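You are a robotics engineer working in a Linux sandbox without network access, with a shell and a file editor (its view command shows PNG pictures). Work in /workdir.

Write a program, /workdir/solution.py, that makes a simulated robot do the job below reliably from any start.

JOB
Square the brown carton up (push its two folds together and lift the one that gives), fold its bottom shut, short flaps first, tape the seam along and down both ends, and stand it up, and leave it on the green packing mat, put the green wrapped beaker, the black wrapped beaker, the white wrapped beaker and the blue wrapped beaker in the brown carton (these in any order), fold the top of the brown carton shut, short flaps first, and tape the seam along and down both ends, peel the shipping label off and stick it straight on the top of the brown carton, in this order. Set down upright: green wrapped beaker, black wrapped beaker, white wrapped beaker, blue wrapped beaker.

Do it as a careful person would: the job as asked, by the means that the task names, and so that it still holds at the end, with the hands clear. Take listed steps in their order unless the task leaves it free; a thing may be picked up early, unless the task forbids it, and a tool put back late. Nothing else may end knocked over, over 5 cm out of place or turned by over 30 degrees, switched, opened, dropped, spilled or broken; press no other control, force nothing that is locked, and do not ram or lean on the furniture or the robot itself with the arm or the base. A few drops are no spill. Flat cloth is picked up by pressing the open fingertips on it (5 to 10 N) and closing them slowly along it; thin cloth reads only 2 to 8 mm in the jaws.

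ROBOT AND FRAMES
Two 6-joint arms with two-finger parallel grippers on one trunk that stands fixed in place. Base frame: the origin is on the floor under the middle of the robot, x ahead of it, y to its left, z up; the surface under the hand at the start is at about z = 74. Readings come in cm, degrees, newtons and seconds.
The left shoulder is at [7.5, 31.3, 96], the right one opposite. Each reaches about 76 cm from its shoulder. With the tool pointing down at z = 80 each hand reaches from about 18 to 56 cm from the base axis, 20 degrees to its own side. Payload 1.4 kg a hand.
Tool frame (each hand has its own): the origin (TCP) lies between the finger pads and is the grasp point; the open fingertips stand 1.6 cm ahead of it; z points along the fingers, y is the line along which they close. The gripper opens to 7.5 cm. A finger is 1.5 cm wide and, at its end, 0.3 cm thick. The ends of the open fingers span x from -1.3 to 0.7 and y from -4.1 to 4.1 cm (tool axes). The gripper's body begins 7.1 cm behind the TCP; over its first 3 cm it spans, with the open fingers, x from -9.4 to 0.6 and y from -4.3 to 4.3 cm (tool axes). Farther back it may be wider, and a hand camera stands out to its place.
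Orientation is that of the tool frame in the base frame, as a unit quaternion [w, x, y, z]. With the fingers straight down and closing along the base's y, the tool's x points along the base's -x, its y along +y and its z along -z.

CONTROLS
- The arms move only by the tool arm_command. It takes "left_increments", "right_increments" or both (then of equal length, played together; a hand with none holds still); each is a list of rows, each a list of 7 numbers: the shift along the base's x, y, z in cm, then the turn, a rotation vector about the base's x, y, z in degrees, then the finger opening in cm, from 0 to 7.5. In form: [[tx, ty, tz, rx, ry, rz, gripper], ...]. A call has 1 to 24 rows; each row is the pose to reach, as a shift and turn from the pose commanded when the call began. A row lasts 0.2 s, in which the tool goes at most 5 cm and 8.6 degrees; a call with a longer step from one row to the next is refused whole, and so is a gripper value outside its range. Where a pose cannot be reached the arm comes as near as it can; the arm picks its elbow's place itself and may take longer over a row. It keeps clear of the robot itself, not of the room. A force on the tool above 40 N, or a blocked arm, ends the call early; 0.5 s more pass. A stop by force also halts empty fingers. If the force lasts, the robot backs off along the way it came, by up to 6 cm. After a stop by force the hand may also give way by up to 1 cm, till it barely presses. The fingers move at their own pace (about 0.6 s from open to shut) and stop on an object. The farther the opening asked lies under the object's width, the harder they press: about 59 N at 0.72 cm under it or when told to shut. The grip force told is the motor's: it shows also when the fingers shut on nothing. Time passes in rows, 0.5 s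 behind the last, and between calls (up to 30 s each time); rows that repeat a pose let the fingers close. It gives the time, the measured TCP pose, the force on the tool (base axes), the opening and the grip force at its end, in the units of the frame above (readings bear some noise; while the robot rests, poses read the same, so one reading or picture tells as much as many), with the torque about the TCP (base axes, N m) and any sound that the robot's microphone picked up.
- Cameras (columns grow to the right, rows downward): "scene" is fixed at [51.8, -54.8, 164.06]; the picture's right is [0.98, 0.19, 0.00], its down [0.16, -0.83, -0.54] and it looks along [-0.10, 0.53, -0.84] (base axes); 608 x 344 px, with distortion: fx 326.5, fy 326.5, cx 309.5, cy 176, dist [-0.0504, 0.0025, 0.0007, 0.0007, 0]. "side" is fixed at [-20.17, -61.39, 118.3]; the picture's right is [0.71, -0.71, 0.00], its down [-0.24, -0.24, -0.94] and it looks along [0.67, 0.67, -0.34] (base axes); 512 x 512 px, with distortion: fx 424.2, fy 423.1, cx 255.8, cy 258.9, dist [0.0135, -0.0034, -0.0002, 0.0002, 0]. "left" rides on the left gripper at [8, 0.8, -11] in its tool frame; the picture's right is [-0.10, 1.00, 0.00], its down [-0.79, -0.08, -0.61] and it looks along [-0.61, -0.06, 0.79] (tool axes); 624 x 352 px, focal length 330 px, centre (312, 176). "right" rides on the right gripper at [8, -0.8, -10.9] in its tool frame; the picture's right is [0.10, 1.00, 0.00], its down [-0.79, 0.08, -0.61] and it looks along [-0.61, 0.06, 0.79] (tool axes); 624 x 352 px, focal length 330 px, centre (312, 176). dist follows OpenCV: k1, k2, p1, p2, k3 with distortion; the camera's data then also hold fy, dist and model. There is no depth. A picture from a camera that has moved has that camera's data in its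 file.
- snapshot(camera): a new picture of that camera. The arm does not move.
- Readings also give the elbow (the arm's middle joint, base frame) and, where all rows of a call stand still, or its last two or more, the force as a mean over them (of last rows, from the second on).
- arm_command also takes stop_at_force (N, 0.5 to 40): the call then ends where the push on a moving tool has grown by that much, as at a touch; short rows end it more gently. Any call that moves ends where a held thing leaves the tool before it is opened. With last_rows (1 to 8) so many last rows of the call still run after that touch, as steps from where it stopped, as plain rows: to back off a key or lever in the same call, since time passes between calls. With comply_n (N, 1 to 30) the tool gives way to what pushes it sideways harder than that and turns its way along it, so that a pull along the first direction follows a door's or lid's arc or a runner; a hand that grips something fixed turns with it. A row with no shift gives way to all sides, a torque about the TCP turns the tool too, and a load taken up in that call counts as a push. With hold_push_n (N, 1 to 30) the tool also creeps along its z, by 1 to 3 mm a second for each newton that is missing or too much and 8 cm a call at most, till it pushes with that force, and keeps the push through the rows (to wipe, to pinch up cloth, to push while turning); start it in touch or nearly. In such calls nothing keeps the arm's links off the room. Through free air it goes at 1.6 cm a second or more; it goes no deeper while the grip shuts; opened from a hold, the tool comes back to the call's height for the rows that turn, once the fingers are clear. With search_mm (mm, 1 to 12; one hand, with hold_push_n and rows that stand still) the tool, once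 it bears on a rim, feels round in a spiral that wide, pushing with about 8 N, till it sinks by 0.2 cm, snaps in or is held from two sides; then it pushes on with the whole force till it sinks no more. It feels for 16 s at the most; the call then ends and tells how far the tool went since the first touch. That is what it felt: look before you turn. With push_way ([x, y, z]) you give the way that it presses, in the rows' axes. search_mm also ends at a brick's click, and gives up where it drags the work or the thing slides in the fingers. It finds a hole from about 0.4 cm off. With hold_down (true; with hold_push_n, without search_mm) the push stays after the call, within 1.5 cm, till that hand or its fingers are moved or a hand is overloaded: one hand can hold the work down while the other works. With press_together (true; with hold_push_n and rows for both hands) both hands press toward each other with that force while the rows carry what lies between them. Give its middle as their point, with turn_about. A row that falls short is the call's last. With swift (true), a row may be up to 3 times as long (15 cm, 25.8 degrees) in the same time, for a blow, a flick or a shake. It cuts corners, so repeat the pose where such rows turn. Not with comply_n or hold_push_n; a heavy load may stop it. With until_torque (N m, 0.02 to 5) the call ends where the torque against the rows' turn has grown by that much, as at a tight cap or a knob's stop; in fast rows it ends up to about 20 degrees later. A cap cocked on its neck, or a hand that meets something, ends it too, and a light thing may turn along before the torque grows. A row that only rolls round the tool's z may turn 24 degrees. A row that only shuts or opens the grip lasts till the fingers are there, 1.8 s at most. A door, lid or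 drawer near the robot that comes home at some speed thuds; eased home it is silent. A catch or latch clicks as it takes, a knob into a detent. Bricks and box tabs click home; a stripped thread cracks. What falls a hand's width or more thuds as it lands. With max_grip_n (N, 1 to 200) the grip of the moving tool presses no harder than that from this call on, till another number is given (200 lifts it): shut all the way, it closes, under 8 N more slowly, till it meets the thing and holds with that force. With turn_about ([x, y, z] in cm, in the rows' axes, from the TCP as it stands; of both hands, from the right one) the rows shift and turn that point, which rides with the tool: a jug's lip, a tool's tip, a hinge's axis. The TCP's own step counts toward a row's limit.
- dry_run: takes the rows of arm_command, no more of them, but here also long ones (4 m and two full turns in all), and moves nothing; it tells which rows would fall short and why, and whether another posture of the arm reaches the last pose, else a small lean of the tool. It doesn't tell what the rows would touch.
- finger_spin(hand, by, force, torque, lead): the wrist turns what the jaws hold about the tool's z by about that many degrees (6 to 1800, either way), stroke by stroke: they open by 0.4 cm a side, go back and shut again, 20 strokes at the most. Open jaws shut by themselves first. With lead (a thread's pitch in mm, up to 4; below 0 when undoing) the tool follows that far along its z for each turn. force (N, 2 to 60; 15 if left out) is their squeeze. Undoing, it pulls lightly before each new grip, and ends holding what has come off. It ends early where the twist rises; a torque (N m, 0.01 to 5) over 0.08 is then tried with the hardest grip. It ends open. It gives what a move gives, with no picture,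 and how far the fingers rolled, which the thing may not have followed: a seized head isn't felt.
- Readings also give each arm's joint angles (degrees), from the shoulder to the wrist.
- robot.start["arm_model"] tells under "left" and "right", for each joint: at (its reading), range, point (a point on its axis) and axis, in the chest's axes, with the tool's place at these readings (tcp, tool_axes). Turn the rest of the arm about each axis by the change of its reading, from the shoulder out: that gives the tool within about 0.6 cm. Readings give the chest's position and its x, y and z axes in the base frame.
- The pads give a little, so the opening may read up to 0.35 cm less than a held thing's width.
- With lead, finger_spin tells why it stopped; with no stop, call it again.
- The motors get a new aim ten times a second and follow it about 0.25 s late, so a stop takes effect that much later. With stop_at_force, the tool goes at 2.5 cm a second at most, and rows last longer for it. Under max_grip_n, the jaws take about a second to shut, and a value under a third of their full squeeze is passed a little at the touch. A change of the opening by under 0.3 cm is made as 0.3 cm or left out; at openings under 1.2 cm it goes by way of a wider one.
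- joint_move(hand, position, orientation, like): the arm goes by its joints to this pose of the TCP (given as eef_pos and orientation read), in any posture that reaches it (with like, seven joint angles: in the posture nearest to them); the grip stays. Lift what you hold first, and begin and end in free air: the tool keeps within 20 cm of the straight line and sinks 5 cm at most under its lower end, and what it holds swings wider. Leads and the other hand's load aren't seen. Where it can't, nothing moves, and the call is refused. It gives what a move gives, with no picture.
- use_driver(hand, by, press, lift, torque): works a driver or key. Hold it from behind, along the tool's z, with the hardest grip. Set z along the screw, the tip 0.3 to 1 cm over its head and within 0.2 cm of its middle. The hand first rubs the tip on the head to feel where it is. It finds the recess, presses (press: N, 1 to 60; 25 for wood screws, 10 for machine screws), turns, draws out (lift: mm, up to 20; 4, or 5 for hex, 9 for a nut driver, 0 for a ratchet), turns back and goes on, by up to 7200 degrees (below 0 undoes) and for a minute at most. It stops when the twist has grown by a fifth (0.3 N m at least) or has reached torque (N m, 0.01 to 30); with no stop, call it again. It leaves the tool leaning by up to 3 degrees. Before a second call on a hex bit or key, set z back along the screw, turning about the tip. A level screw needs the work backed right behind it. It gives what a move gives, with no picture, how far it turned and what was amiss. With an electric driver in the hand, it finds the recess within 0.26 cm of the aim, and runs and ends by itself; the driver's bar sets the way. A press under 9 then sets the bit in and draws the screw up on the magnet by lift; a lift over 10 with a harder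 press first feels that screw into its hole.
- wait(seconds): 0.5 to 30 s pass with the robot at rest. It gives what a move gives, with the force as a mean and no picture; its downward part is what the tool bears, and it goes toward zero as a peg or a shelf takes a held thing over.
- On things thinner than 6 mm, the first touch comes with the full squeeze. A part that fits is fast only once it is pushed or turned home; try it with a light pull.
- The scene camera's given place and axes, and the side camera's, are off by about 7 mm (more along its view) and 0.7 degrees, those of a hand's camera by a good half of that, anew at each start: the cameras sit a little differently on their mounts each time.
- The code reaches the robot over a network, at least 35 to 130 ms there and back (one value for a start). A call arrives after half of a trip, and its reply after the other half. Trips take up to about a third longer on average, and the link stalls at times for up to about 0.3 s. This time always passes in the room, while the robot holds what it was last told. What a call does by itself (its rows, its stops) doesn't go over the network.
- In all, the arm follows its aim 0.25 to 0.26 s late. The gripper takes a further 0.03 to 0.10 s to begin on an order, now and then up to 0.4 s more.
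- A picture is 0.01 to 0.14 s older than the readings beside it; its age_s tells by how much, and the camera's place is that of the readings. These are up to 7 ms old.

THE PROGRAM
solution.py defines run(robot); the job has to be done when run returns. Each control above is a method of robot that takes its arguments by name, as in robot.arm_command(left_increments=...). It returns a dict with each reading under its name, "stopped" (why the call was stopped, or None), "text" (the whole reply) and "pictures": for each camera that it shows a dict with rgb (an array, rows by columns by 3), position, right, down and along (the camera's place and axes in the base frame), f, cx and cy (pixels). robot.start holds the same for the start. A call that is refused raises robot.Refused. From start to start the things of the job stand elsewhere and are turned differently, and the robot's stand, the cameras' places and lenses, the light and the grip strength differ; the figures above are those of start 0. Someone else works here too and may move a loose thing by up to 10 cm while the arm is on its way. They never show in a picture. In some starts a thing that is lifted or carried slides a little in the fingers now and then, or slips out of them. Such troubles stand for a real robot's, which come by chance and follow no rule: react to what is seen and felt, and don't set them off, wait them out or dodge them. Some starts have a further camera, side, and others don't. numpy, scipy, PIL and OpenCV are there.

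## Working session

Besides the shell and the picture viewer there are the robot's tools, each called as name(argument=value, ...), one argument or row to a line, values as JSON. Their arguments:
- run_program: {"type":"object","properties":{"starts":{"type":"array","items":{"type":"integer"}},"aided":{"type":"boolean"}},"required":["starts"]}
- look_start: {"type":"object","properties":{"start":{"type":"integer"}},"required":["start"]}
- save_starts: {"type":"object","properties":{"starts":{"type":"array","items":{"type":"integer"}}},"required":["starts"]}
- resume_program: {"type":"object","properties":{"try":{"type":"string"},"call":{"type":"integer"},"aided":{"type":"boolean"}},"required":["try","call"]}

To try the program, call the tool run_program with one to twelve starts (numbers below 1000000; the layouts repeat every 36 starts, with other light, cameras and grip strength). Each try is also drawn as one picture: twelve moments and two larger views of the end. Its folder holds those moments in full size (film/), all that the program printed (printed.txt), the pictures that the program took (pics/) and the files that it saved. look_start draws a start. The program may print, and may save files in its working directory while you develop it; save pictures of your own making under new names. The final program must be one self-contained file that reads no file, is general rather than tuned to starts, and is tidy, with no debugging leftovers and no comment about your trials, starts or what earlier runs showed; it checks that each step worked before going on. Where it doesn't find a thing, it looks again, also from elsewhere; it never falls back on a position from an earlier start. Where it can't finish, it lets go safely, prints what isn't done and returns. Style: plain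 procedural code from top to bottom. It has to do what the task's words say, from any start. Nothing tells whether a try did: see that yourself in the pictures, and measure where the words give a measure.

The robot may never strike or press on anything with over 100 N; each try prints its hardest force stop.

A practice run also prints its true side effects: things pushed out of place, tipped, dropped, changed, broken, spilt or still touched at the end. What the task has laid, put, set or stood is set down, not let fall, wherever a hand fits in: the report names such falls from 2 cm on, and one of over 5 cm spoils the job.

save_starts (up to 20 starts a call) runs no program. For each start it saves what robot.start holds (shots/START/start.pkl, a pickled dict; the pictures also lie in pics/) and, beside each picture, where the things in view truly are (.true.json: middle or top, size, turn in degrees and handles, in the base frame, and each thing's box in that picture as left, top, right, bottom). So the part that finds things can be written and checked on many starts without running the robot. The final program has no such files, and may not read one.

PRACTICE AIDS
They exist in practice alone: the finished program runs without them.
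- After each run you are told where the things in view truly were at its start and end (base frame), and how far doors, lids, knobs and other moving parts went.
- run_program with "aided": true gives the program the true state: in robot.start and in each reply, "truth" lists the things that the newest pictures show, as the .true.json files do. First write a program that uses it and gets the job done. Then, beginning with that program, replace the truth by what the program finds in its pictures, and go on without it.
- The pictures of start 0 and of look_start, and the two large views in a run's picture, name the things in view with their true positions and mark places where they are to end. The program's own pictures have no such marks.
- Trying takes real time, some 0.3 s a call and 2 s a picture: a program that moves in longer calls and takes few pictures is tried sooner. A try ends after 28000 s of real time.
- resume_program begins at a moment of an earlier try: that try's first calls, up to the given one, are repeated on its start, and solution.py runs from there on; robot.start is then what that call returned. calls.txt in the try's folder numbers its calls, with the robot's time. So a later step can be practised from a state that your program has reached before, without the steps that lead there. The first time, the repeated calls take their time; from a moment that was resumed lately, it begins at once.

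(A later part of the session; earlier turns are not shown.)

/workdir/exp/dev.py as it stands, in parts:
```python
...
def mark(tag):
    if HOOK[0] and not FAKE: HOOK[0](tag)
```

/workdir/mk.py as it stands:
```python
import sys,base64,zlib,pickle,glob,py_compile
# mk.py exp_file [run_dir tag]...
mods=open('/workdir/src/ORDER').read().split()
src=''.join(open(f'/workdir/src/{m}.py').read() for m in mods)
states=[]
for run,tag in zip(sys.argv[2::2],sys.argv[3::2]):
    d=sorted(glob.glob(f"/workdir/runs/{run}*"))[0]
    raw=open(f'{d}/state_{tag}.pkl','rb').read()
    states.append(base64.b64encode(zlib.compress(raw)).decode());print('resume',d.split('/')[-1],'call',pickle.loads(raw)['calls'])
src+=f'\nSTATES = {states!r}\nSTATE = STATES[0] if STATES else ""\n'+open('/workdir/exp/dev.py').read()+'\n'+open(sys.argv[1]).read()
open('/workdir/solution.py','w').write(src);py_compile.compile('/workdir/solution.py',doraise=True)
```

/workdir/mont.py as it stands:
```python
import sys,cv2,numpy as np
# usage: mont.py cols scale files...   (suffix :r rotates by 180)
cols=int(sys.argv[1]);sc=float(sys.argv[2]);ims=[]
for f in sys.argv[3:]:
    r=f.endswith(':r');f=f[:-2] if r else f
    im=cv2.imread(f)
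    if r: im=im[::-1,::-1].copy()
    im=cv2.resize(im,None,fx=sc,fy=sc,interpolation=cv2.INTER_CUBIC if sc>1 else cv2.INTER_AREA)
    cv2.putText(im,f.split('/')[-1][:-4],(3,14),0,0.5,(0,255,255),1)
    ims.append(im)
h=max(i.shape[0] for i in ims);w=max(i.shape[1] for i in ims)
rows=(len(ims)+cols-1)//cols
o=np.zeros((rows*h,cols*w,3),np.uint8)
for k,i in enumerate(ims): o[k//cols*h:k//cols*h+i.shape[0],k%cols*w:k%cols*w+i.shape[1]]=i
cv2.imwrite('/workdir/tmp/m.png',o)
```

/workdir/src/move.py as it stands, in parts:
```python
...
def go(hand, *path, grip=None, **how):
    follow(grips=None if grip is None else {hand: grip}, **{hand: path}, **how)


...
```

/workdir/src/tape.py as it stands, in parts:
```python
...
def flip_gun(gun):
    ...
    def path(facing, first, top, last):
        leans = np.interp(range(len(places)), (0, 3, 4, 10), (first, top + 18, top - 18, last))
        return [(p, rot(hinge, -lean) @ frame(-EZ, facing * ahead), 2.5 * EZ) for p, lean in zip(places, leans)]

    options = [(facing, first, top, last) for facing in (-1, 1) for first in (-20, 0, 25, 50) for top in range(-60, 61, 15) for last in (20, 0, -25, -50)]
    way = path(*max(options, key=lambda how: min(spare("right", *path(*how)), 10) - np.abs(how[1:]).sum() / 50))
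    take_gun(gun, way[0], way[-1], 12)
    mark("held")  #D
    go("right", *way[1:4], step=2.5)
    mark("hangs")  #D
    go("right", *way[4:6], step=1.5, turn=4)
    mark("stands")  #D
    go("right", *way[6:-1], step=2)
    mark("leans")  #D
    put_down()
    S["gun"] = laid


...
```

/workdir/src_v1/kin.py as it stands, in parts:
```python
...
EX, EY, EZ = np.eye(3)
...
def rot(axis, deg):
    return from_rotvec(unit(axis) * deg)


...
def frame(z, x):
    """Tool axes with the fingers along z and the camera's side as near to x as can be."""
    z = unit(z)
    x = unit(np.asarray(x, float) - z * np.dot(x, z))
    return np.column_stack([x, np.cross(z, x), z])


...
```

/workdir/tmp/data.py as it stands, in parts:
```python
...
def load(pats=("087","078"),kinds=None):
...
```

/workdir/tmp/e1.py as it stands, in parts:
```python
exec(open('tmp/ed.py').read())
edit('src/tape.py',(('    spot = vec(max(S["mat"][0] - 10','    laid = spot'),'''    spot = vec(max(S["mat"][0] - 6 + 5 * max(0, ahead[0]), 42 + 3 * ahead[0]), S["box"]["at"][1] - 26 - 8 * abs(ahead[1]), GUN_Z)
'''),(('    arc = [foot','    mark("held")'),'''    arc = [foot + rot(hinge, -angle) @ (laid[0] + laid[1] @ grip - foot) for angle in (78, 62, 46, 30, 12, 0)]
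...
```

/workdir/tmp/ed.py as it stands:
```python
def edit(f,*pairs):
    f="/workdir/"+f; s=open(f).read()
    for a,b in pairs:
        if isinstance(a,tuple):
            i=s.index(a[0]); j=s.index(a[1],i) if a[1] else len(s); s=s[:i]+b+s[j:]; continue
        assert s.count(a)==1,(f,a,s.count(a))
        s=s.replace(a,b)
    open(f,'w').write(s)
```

```bash
cd /workdir; python3 mont.py 2 1.3 runs/097_start8/pics/342_right.png runs/097_start8/pics/343_scene.png runs/097_start8/pics/345_right.png runs/097_start8/pics/346_scene.png runs/097_start8/pics/354_right.png runs/097_start8/pics/355_scene.png runs/097_start8/pics/361_right.png runs/097_start8/pics/362_scene.png; sed -n 335,372p runs/097_start8/calls.txt | cut -c1-200
```

```text
335 744.0 s arm_command
336 746.7 s arm_command
337 746.7 s snapshot
338 746.8 s snapshot
339 756.5 s arm_command
340 756.6 s snapshot
341 756.6 s snapshot
342 766.4 s arm_command
343 766.5 s snapshot
344 766.6 s snapshot
345 777.0 s arm_command
346 777.1 s snapshot
347 777.2 s snapshot
348 788.0 s arm_command
349 788.1 s snapshot
350 788.2 s snapshot
351 799.7 s arm_command
352 799.8 s snapshot
353 799.9 s snapshot
354 810.9 s arm_command
355 811.0 s snapshot
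356 811.1 s snapshot
357 821.3 s arm_command
358 821.4 s snapshot
359 821.5 s snapshot
360 833.9 s arm_command
361 834.0 s snapshot
362 834.1 s snapshot
363 843.8 s arm_command
364 843.8 s snapshot
365 843.9 s snapshot
```

```bash
cd /workdir && ls runs/097_start8/pics | head -3; sed -n 292,334p runs/097_start8/calls.txt | cut -c1-100 | tr '\n' ';'; python3 mont.py 2 1.2 runs/097_start8/pics/342_right.png runs/097_start8/pics/343_scene.png runs/097_start8/pics/345_right.png runs/097_start8/pics/346_scene.png runs/097_start8/pics/369_scene.png runs/097_start8/pics/370_right.png runs/097_start8/pics/372_scene.png runs/097_start8/pics/373_right.png runs/097_start8/pics/375_scene.png runs/097_start8/pics/376_right.png
```

```text
342_right.json
342_right.png
343_scene.json
292 637.0 s arm_command;293 637.9 s joint_move;294 639.3 s arm_command;295 639.3 s snapshot;296 639.4 s snapshot;297 649.5 s arm_command;298 649.6 s snapshot;299 649.7 s snapshot;300 657.8 s joint_move;301 662.0 s arm_command;302 664.4 s arm_command;303 668.4 s arm_command;304 672.4 s arm_command;305 676.4 s arm_command;306 678.2 s arm_command;307 678.3 s snapshot;308 678.4 s snapshot;309 687.3 s arm_command;310 689.3 s arm_command;311 693.5 s arm_command;312 697.5 s arm_command;313 699.4 s arm_command;314 699.5 s snapshot;315 699.6 s snapshot;316 708.7 s arm_command;317 712.9 s arm_command;318 713.0 s snapshot;319 713.1 s snapshot;320 716.2 s arm_command;321 719.8 s arm_command;322 719.9 s snapshot;323 720.0 s snapshot;324 723.6 s arm_command;325 723.6 s snapshot;326 723.7 s snapshot;327 728.8 s arm_command;328 728.8 s snapshot;329 728.9 s snapshot;330 734.6 s arm_command;331 736.4 s arm_command;332 740.4 s arm_command;333 741.2 s joint_move;334 742.0 s joint_move;
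```

View /workdir/tmp/m.png

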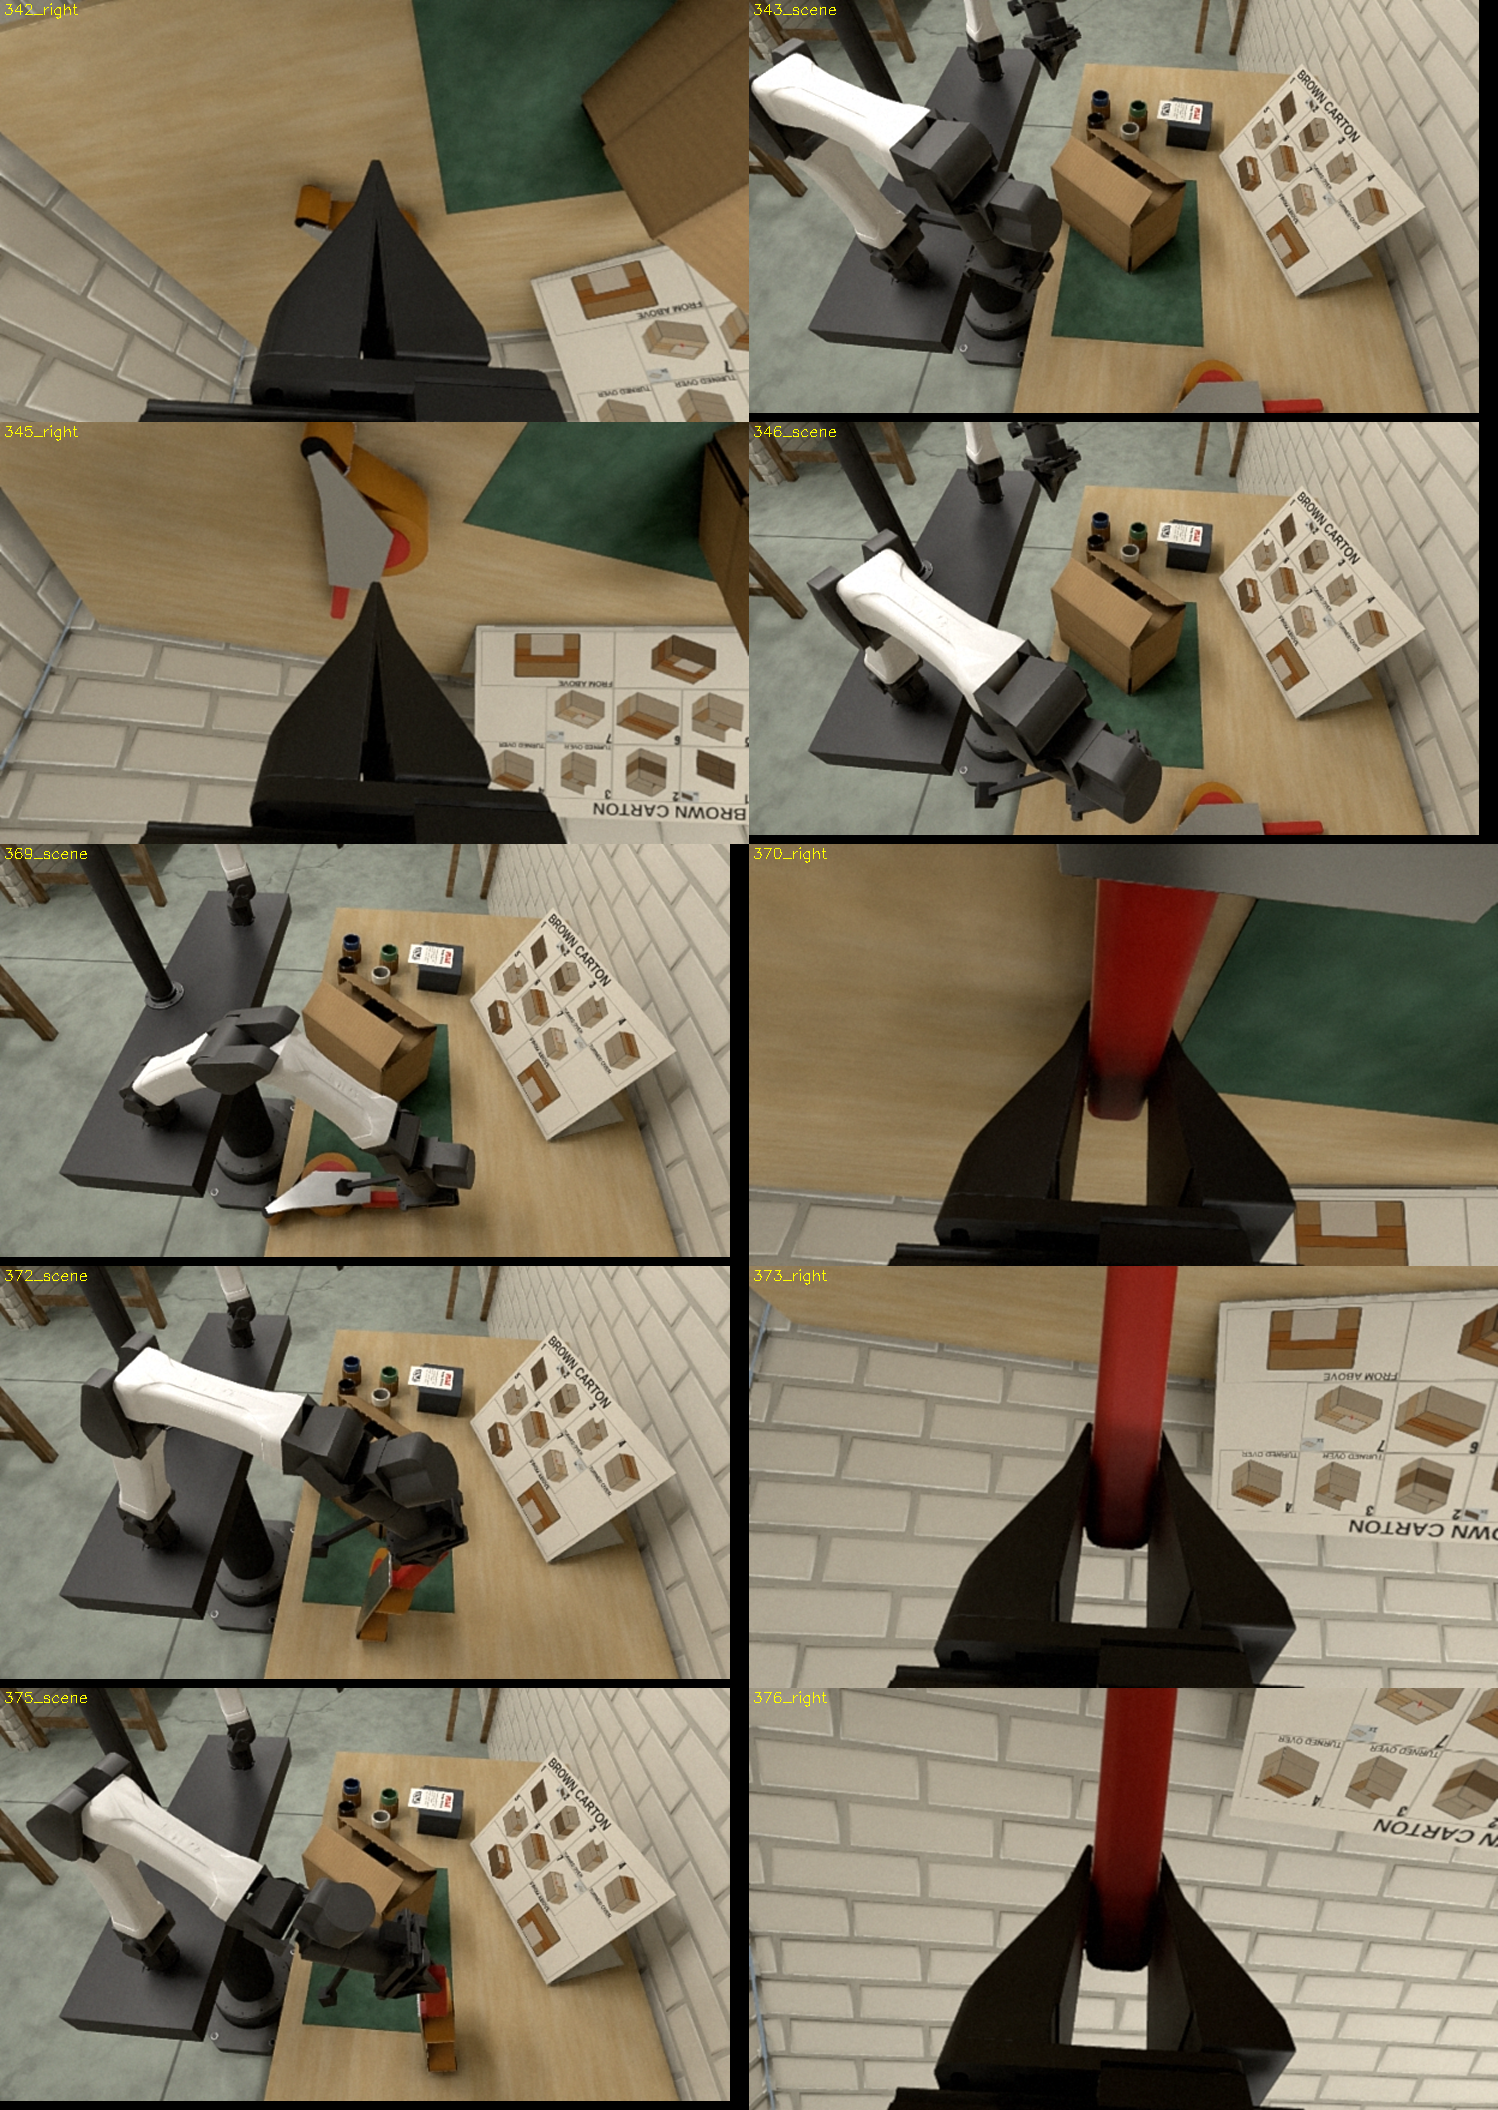

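```bash
cd /workdir && cat exp/dev.py | head -90; python3 - <<'E'
import pickle,numpy as np
L=pickle.load(open('runs/097_start8/log.pkl','rb'))
print(type(L),len(L)); 
for e in L:
    s=str(e)
    if 'left the tool' in s: print(s[:3500])
E
```

```text
# ---- dev helpers
import pickle, base64, zlib
class Counter:
    def __init__(self, robot, n): self.r = robot; self.n = n; self.start = robot.start; self.Refused = robot.Refused; self.truth = robot.start.get("truth", []); self.log = []
    def __getattr__(self, name):
        f = getattr(self.r, name)
        def call(**kw):
            out = f(**kw); self.n += 1
            if "truth" in out: self.truth = out["truth"]
            if name in ("arm_command","wait") and not out.get("stopped") and "left_ft_torque" in out:
                self.log.append({h:(S["sent"][h].copy(),S["drag"][h].copy(),np.delete(np.array(out[h+"_joint angles"],float),2),np.append(out[h+"_ft_force"],out[h+"_ft_torque"])) for h in SIDE})
            extra = [l for l in out["text"].split("\n") if not l.startswith(("time", "left_", "right_", "chest", "taken", "stops so far", "left joints", "right joints"))]
            if extra and extra[0].startswith("heard") and len(extra)==1: print("#%d:%s"%(self.n,extra[0][7:].replace(", ","").replace("rip","r")),end=" ")
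            elif extra: print("   #%d" % self.n, " / ".join(extra).replace("hand out of reach, approached as far as the arm can","SHORT")[:200])
            return out
        return call

def dev_begin(robot):
    if STATE:
        all_=[pickle.loads(zlib.decompress(base64.b64decode(s))) for s in STATES]
        def far(d):
            if len(all_)==1 or FAKE: return 0
            if "left_eef_pos" in robot.start: return sum(np.abs(np.array(d["now"][h+"_eef_pos"])-robot.start[h+"_eef_pos"]).sum() for h in SIDE)
            return min(np.linalg.norm(np.array(d["now"][h+"_eef_pos"])+from_quat(d["now"][h+"_orientation"])@vec(8,0.8*SIDE[h],-11)-p["position"]) if h in SIDE else 0 for h,p in robot.start["pictures"].items())
        print("state match",[round(float(far(d)),1) for d in all_])
        S.update(min(all_,key=far))
        S["robot"] = Counter(robot, S.pop("calls")); S.setdefault("holding",None); S["heard"]=set(); S.setdefault("unsure",set())
        if "left_eef_pos" in robot.start: S["now"] = robot.start
        if "sent" not in S:
            S["sent"]=dict(S["aim"]);S["goal"]=dict(S["aim"]);S["push"]={h:np.zeros(6) for h in SIDE};S["drag"]={h:np.zeros(6) for h in SIDE}
        return True
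    begin(Counter(robot, 0))
    return False

def save(tag):
    d = {k: v for k, v in S.items() if k not in ("robot","views")}
    d["now"] = {k: v for k, v in S["now"].items() if k != "pictures"}
    d["calls"] = S["robot"].n
    pickle.dump(d, open("state_%s.pkl" % tag, "wb"))
    print("[%s %d]"%(tag, d["calls"]),end=" ")

def truth():
    t = S["robot"].truth
    t = t["things"] if isinstance(t, dict) else t
    return {x["name"].replace("brown carton ", ""): x for x in t}

def gauge():
    M = np.array(truth()["green packing mat"]["top"])[:2]
    d = np.append(M - S["mat"][:2], 0)
    for h in SIDE: S["shift"][h] = S["shift"][h] + d
    S["fixed"] = {k: (a + d, b) for k, (a, b) in S["fixed"].items()}
    S["mat"][:2] = M

def rep(tag=""):
    T = truth()
    try: c, R, th = true_box(); c = "c%s u%s w%s" % (c.round(1), R[:, 0].round(2), R[:, 2].round(2))
    except Exception: c = "?"
    print("  T", tag, "t=%.0f" % S["now"]["time"], c, " ".join("%s=%.0f" % ("".join(w[0] for w in n.split()[:2]), x["now"]) for n, x in sorted(T.items()) if "now" in x))

def st(tag="", hands=SIDE):
    f = lambda v: "[" + " ".join("%.1f" % x for x in v) + "]"
    print("  S", tag, " | ".join("%s p%s e%s F%s w%.1f" % (h[0], f(pose(h)[0]), f(pose(h)[0] - aim(h)[0]), f(S["now"][h + "_ft_force"]), width(h)) for h in hands))

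def shot(*cams):
    for c in cams or ("scene", "side"):
        if c in S["robot"].start["pictures"] or c in ("scene", "left", "right") or S.get("has_side"):
            look(c)

def quiet():
    pickle.dump(S["robot"].log,open("log.pkl","wb")); print(" " * 2500)
def heading_of(u): return float(np.degrees(np.arctan2(u[1], u[0]))) + 90
def rw():
    T=truth(); return T["right wall"]["now"] if "right wall" in T else T["left wall"]["now"] if "left wall" in T else 180-T["back wall"]["now"]
def true_box():
    """centre, [u,v,w] with w toward the bottom flaps, wall angle"""
    T=truth(); th=rw(); a=np.radians(th); d=vec(np.cos(a),np.sin(a),0); n=vec(np.sin(a),-np.cos(a),0)
    mid={"front":-7.5*d-0.175*EY,"back":7.5*d+0.175*EY,"right":11*EX+0.175*n,"left":-11*EX-0.175*n}
    A=[];B=[]
    for k,m in mid.items():
        x=T.get("brown carton" if k=="front" else k+" wall")
        if x: A.append(m);B.append(x["centre"])
        for e,sg in (("bottom",1),("top",-1)):
            x=T.get("%s %s flap"%(k,e))
            if x: A.append(m+sg*EZ*(5.1 if k in("front","back") else 4.7));B.append(x["pivot"])
    A=np.array(A);B=np.array(B,float)
    R=Rot.align_vectors(B-B.mean(0),A-A.mean(0))[0].as_matrix()
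    return B.mean(0)-R@A.mean(0),R,th
VIEWS=[]
<class 'list'> 32
```

```bash
cd /workdir && python3 - <<'E'
exec(open('tmp/ed.py').read())
edit('src/tape.py',
("leans = np.interp(range(len(places)), (0, 3, 4, 10), (first, top + 18, top - 18, last))\n        return [(p, rot(hinge, -lean) @ frame(-EZ, facing * ahead), 2.5 * EZ) for p, lean in zip(places, leans)]",
 "leans = np.interp(range(len(places)), (0, 3, 4, 6, 10), (first, top + 18, top - 18, top - 18, last))\n        loads = np.interp(range(len(places)), (4, 5, 7, 10), (4, 0, 0, 2))\n        return [(p, rot(hinge, -lean) @ frame(-EZ, facing * ahead), load * EZ) for p, lean, load in zip(places, leans, loads)]"),
("""    go("right", *way[6:-1], step=2)
    mark("leans")  #D
""","""    for w in way[6:-1]:
        go("right", w, step=2)
        mark("leans")  #D
"""))
E
cat tmp/g2.py; python3 tmp/g2.py | tail -30; python3 mk.py exp/e33.py 093_start8 s3
```

```text
G={};exec(open('/workdir/solution.py').read(),G);globals().update(G)
import time
S.update(offset={h:np.zeros(6) for h in SIDE},shift={h:np.zeros(3) for h in SIDE})
W=[];P=[]
G.update(take_gun=lambda g,w,*a:W.append(w),go=lambda h,*p,**k:W.extend(p),put_down=lambda:0,mark=lambda t:0,pull_gun=lambda g,l:P.append(l[0]))
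for mx,wy in((42.5,-9),(52.5,-9),(52.5,-18)):
    S['mat']=vec(mx,0,0); S['box']={'at':vec(43,wy,0)}; out=[]
    for h in range(0,360,30):
        A=rot(EZ,h)*vec(1,-1,-1); flip_gun((vec(90,0,GUN_Z),A)); W.clear(); flip_gun((P[-1],A)); out.append(round(spare("right",*W)))
    print(mx,wy,out)
42.5 -9 [12, 14, -5, 18, 16, 19, 21, 15, 11, -7, 13, 10]
52.5 -9 [7, 15, -15, 16, 23, 23, 23, 15, 3, -17, 10, 3]
52.5 -18 [-22, 10, -22, -2, 1, 5, 10, -16, -9, -4, -22, -22]
resume 093_start8 call 217
```

resume_program(
  try="093_start8",
  call=292,
  aided=true,
)

```text
start 8: the program ran to its end; ended at 769 s after 69 calls; force stops 0; side effects: none; picture: runs/098_start8/film.png
truly, at the start (base frame, cm): brown carton middle [48.2, -15.0, 74.4], turned -42.0 degrees; green packing mat top [47.5, -15.0, 74.2], turned -90.0 degrees; green wrapped beaker middle [32.7, 10.2, 77.6], turned -57.0 degrees; brown carton inside top [45.2, -18.3, 82.0], turned -42.0 degrees; black wrapped beaker middle [35.6, 19.8, 77.6], turned -54.0 degrees; white wrapped beaker middle [44.7, 16.7, 77.6], turned 94.0 degrees; blue wrapped beaker middle [35.8, 29.5, 77.6], turned 102.0 degrees; shipping label middle [57.6, 24.0, 81.5], turned -96.0 degrees; brown carton left bottom flap middle [39.9, -18.9, 75.0], turned to 0.0 degrees (shut 90.0, open 0.0); brown carton left wall middle [45.6, -12.6, 75.0], turned to 2.0 degrees (shut 90.0, open 0.0); brown carton front bottom flap middle [42.2, -21.5, 74.4], turned to 0.0 degrees (shut 90.0, open 0.0); brown carton left top flap middle [51.3, -6.3, 75.0], turned to 0.0 degrees (shut 90.0, open 0.0); label feeder middle [60.2, 23.7, 77.7], turned -96.0 degrees; brown carton front top flap middle [54.2, -8.4, 74.4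], turned to 0.0 degrees (shut 90.0, open 0.0); brown carton back bottom flap middle [53.3, -31.6, 75.3], turned to 0.0 degrees (shut 90.0, open 0.0); brown carton back wall middle [59.3, -25.1, 75.3], turned to 178.0 degrees (shut 90.0, open 0.0)
truly, at the end (base frame, cm): brown carton middle [38.4, -14.7, 86.8], turned -39.0 degrees; green wrapped beaker middle [46.5, 25.9, 77.6], turned -26.0 degrees; black wrapped beaker middle [35.6, 19.8, 77.6], turned -54.0 degrees; white wrapped beaker middle [44.7, 16.7, 77.6], turned 94.0 degrees; blue wrapped beaker middle [35.8, 29.5, 77.6], turned 102.0 degrees; shipping label middle [57.6, 24.0, 81.5], turned -96.0 degrees; red tape gun middle [44.4, -42.8, 77.0], turned 55.0 degrees; brown carton front bottom flap middle [40.3, -12.3, 94.2], turned to 53.2 degrees (shut 90.0, open 0.0); brown carton right bottom flap middle [49.3, -13.4, 91.6], turned to 88.8 degrees (shut 90.0, open 0.0); brown carton right wall middle [52.2, -16.0, 86.8], turned to 87.5 degrees (shut 90.0, open 0.0); brown carton front top flap middle [38.5, -14.6, 78.0], turned to 1.2 degrees (shut 90.0, open 0.0); brown carton left bottom flap middle [37.7, -4.4, 91.6], turned to 88.8 degrees (shut 90.0, open 0.0); brown carton back bottom flap middle [46.6, -5.5, 94.2], turned to 53.2 degrees (shut 90.0, open 0.0); brown carton right top flap middle [52.1, -16.0, 78.4], turned to 0.6 degrees (shut 90.0, open 0.0); label feeder middle [60.2, 23.7, 77.7], turned -96.0 degrees; brown carton left wall middle [34.8, -1.9, 86.8], turned to 87.5 degrees (shut 90.0, open 0.0)
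truly, parts that move: brown carton left bottom flap turns from 90 (shut) to 0 (open) degrees: 0 at the start, 0 to 88.8 on the way, 88.8 at the end; brown carton left wall turns from 90 (shut) to 0 (open) degrees: 2 at the start, 2 to 87.5 on the way, 87.5 at the end; brown carton front bottom flap turns from 90 (shut) to 0 (open) degrees: 0 at the start, 0 to 53.2 on the way, 53.2 at the end; brown carton left top flap turns from 90 (shut) to 0 (open) degrees: 0 at the start, 0 to 0.7 on the way, 0.7 at the end; brown carton front top flap turns from 90 (shut) to 0 (open) degrees: 0 at the start, 0 to 1.2 on the way, 1.2 at the end; brown carton back bottom flap turns from 90 (shut) to 0 (open) degrees: 0 at the start, 0 to 53.2 on the way, 53.2 at the end; brown carton back wall turns from 90 (shut) to 0 (open) degrees: 178 at the start, 92.5 to 178 on the way, 92.5 at the end; brown carton right bottom flap turns from 90 (shut) to 0 (open) degrees: 88.8 at the start, 88.8 to 88.8 on the way, 88.8 at the end
```

```bash
cd /workdir && head -c 2500 runs/098_start8/printed.txt | sed 's/  *$//' | head -40
```

```text
state match [0.0]
  gun q0.68 [67.1 -46.6] h-174 -1
  gun q0.56 [67.2 -46.7] h-174 -1
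  gun q0.64 [50.0 -40.7] h-175 -1
  gun q0.61 [42.6 -38.6] h-174 -1
  held [ 53.8 -39.3  77.1] [ 0.1 -0.1  0.2] w2.2 [42.4, -38.5, 76.9] 180
  hangs [ 54.1 -38.7 103.1] [ 0.2 -0.1 -0.1] w2.2 [52.0, -37.0, 90.2] 103
  stands [ 54.  -38.8 100.5] [ 0.1 -0.2  0.4] w2.2 [59.1, -36.6, 88.8] 70
  leans [ 46.8 -39.3  98.3] [-0.  -0.  -0.1] w2.2 [54.5, -36.9, 87.8] 57
  leans [ 40.7 -40.   94.9] [ 0.1 -0.1  0.1] w2.2 [50.7, -37.3, 86.1] 43
  leans [ 36.  -40.7  89.7] [ 0.4 -0.3  0.1] w2.2 [47.9, -37.9, 83.2] 27
  leans [ 32.6 -41.1  82.5] [ 0.7 -0.4  0.3] w2.2 [45.6, -38.2, 79.3] 10
ALL DONE t=769
```

```bash
cd /workdir && python3 - <<'E'
exec(open('tmp/ed.py').read())
edit('src/tape.py',
("""    for w in way[6:-1]:
        go("right", w, step=2)
        mark("leans")  #D
""","""    go("right", *way[6:-1], step=1.5)
    mark("leans")  #D
"""))
E
python3 mk.py exp/e33.py 089_start6 s7
```

```text
resume 089_start6 call 518
```

resume_program(
  try="089_start6",
  call=518,
  aided=true,
)

```text
start 6: the program ran to its end; ended at 1281 s after 60 calls; force stops 0; side effects: none; picture: runs/099_start6/film.png
truly, at the start (base frame, cm): brown carton middle [52.3, -4.0, 74.4], turned -106.0 degrees; green packing mat top [47.5, -10.0, 74.2], turned -90.0 degrees; green wrapped beaker middle [37.5, 19.4, 77.6], turned -106.0 degrees; brown carton inside top [48.0, -2.8, 82.0], turned -106.0 degrees; black wrapped beaker middle [34.5, 35.3, 77.6], turned -174.0 degrees; white wrapped beaker middle [36.4, 27.1, 77.6], turned 94.0 degrees; blue wrapped beaker middle [31.3, 0.5, 77.7], turned 20.0 degrees; shipping label middle [55.4, 23.6, 81.5], turned -58.0 degrees; brown carton back bottom flap middle [39.7, -16.1, 75.3], turned to 0.0 degrees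 (shut 90.0, open 0.0); brown carton right bottom flap middle [39.2, -19.6, 74.6], turned to -0.0 degrees (shut 90.0, open 0.0); brown carton front bottom flap middle [43.7, -1.6, 74.4], turned to 0.0 degrees (shut 90.0, open 0.0); brown carton left bottom flap middle [45.1, 1.7, 75.0], turned to 0.0 degrees (shut 90.0, open 0.0); label feeder middle [57.6, 24.9, 77.7], turned -58.0 degrees; brown carton back wall middle [48.3, -18.4, 75.3], turned to 178.0 degrees (shut 90.0, open 0.0); brown carton left wall middle [53.2, -0.6, 75.0], turned to 2.0 degrees (shut 90.0, open 0.0); brown carton back top flap middle [56.9, -20.8, 75.3], turned to 0.0 degrees (shut 90.0, open 0.0)
truly, at the end (base frame, cm): brown carton middle [50.8, -16.8, 79.4], turned -91.0 degrees; green packing mat top [47.5, -10.0, 74.2], turned -90.0 degrees; green wrapped beaker middle [46.1, -23.6, 78.5], turned -121.0 degrees; brown carton inside top [43.1, -16.7, 75.0], turned -91.0 degrees; black wrapped beaker middle [39.4, -16.8, 78.1], turned 92.0 degrees; white wrapped beaker middle [39.3, -23.8, 78.5], turned 59.0 degrees; blue wrapped beaker middle [46.4, -17.6, 78.1], turned 9.0 degrees; shipping label middle [55.4, 23.6, 81.5], turned -58.0 degrees; brown carton right top flap middle [42.8, -24.3, 84.2], turned to 88.4 degrees (shut 90.0, open 0.0); brown carton right wall middle [42.9, -28.1, 79.4], turned to 88.2 degrees (shut 90.0, open 0.0); red tape gun middle [45.7, -42.7, 76.9], turned 54.0 degrees; brown carton back top flap middle [38.4, -17.0, 86.9], turned to 51.6 degrees (shut 90.0, open 0.0); brown carton back wall middle [35.4, -17.0, 79.4], turned to 91.8 degrees (shut 90.0, open 0.0); brown carton right bottom flap middle [42.8, -24.3, 74.7], turned to 89.7 degrees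 (shut 90.0, open 0.0); brown carton front top flap middle [50.8, -16.8, 88.3], turned to -1.2 degrees (shut 90.0, open 0.0); brown carton back bottom flap middle [39.2, -17.0, 74.4], turned to 90.0 degrees (shut 90.0, open 0.0)
truly, parts that move: brown carton back bottom flap turns from 90 (shut) to 0 (open) degrees: 0 at the start, 0 to 90.3 on the way, 90 at the end; brown carton right bottom flap turns from 90 (shut) to 0 (open) degrees: -0 at the start, -0 to 142.9 on the way, 89.7 at the end; brown carton front bottom flap turns from 90 (shut) to 0 (open) degrees: 0 at the start, 0 to 90.3 on the way, 90 at the end; brown carton left bottom flap turns from 90 (shut) to 0 (open) degrees: 0 at the start, 0 to 145.1 on the way, 89.7 at the end; brown carton back wall turns from 90 (shut) to 0 (open) degrees: 178 at the start, 45 to 178 on the way, 91.8 at the end; brown carton left wall turns from 90 (shut) to 0 (open) degrees: 2 at the start, 2 to 135 on the way, 88.2 at the end; brown carton back top flap turns from 90 (shut) to 0 (open) degrees: 0 at the start, 0 to 90.3 on the way, 51.6 at the end; brown carton left top flap turns from 90 (shut) to 0 (open) degrees: 0 at the start, 0 to 143.6 on the way, 87 at the end
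```

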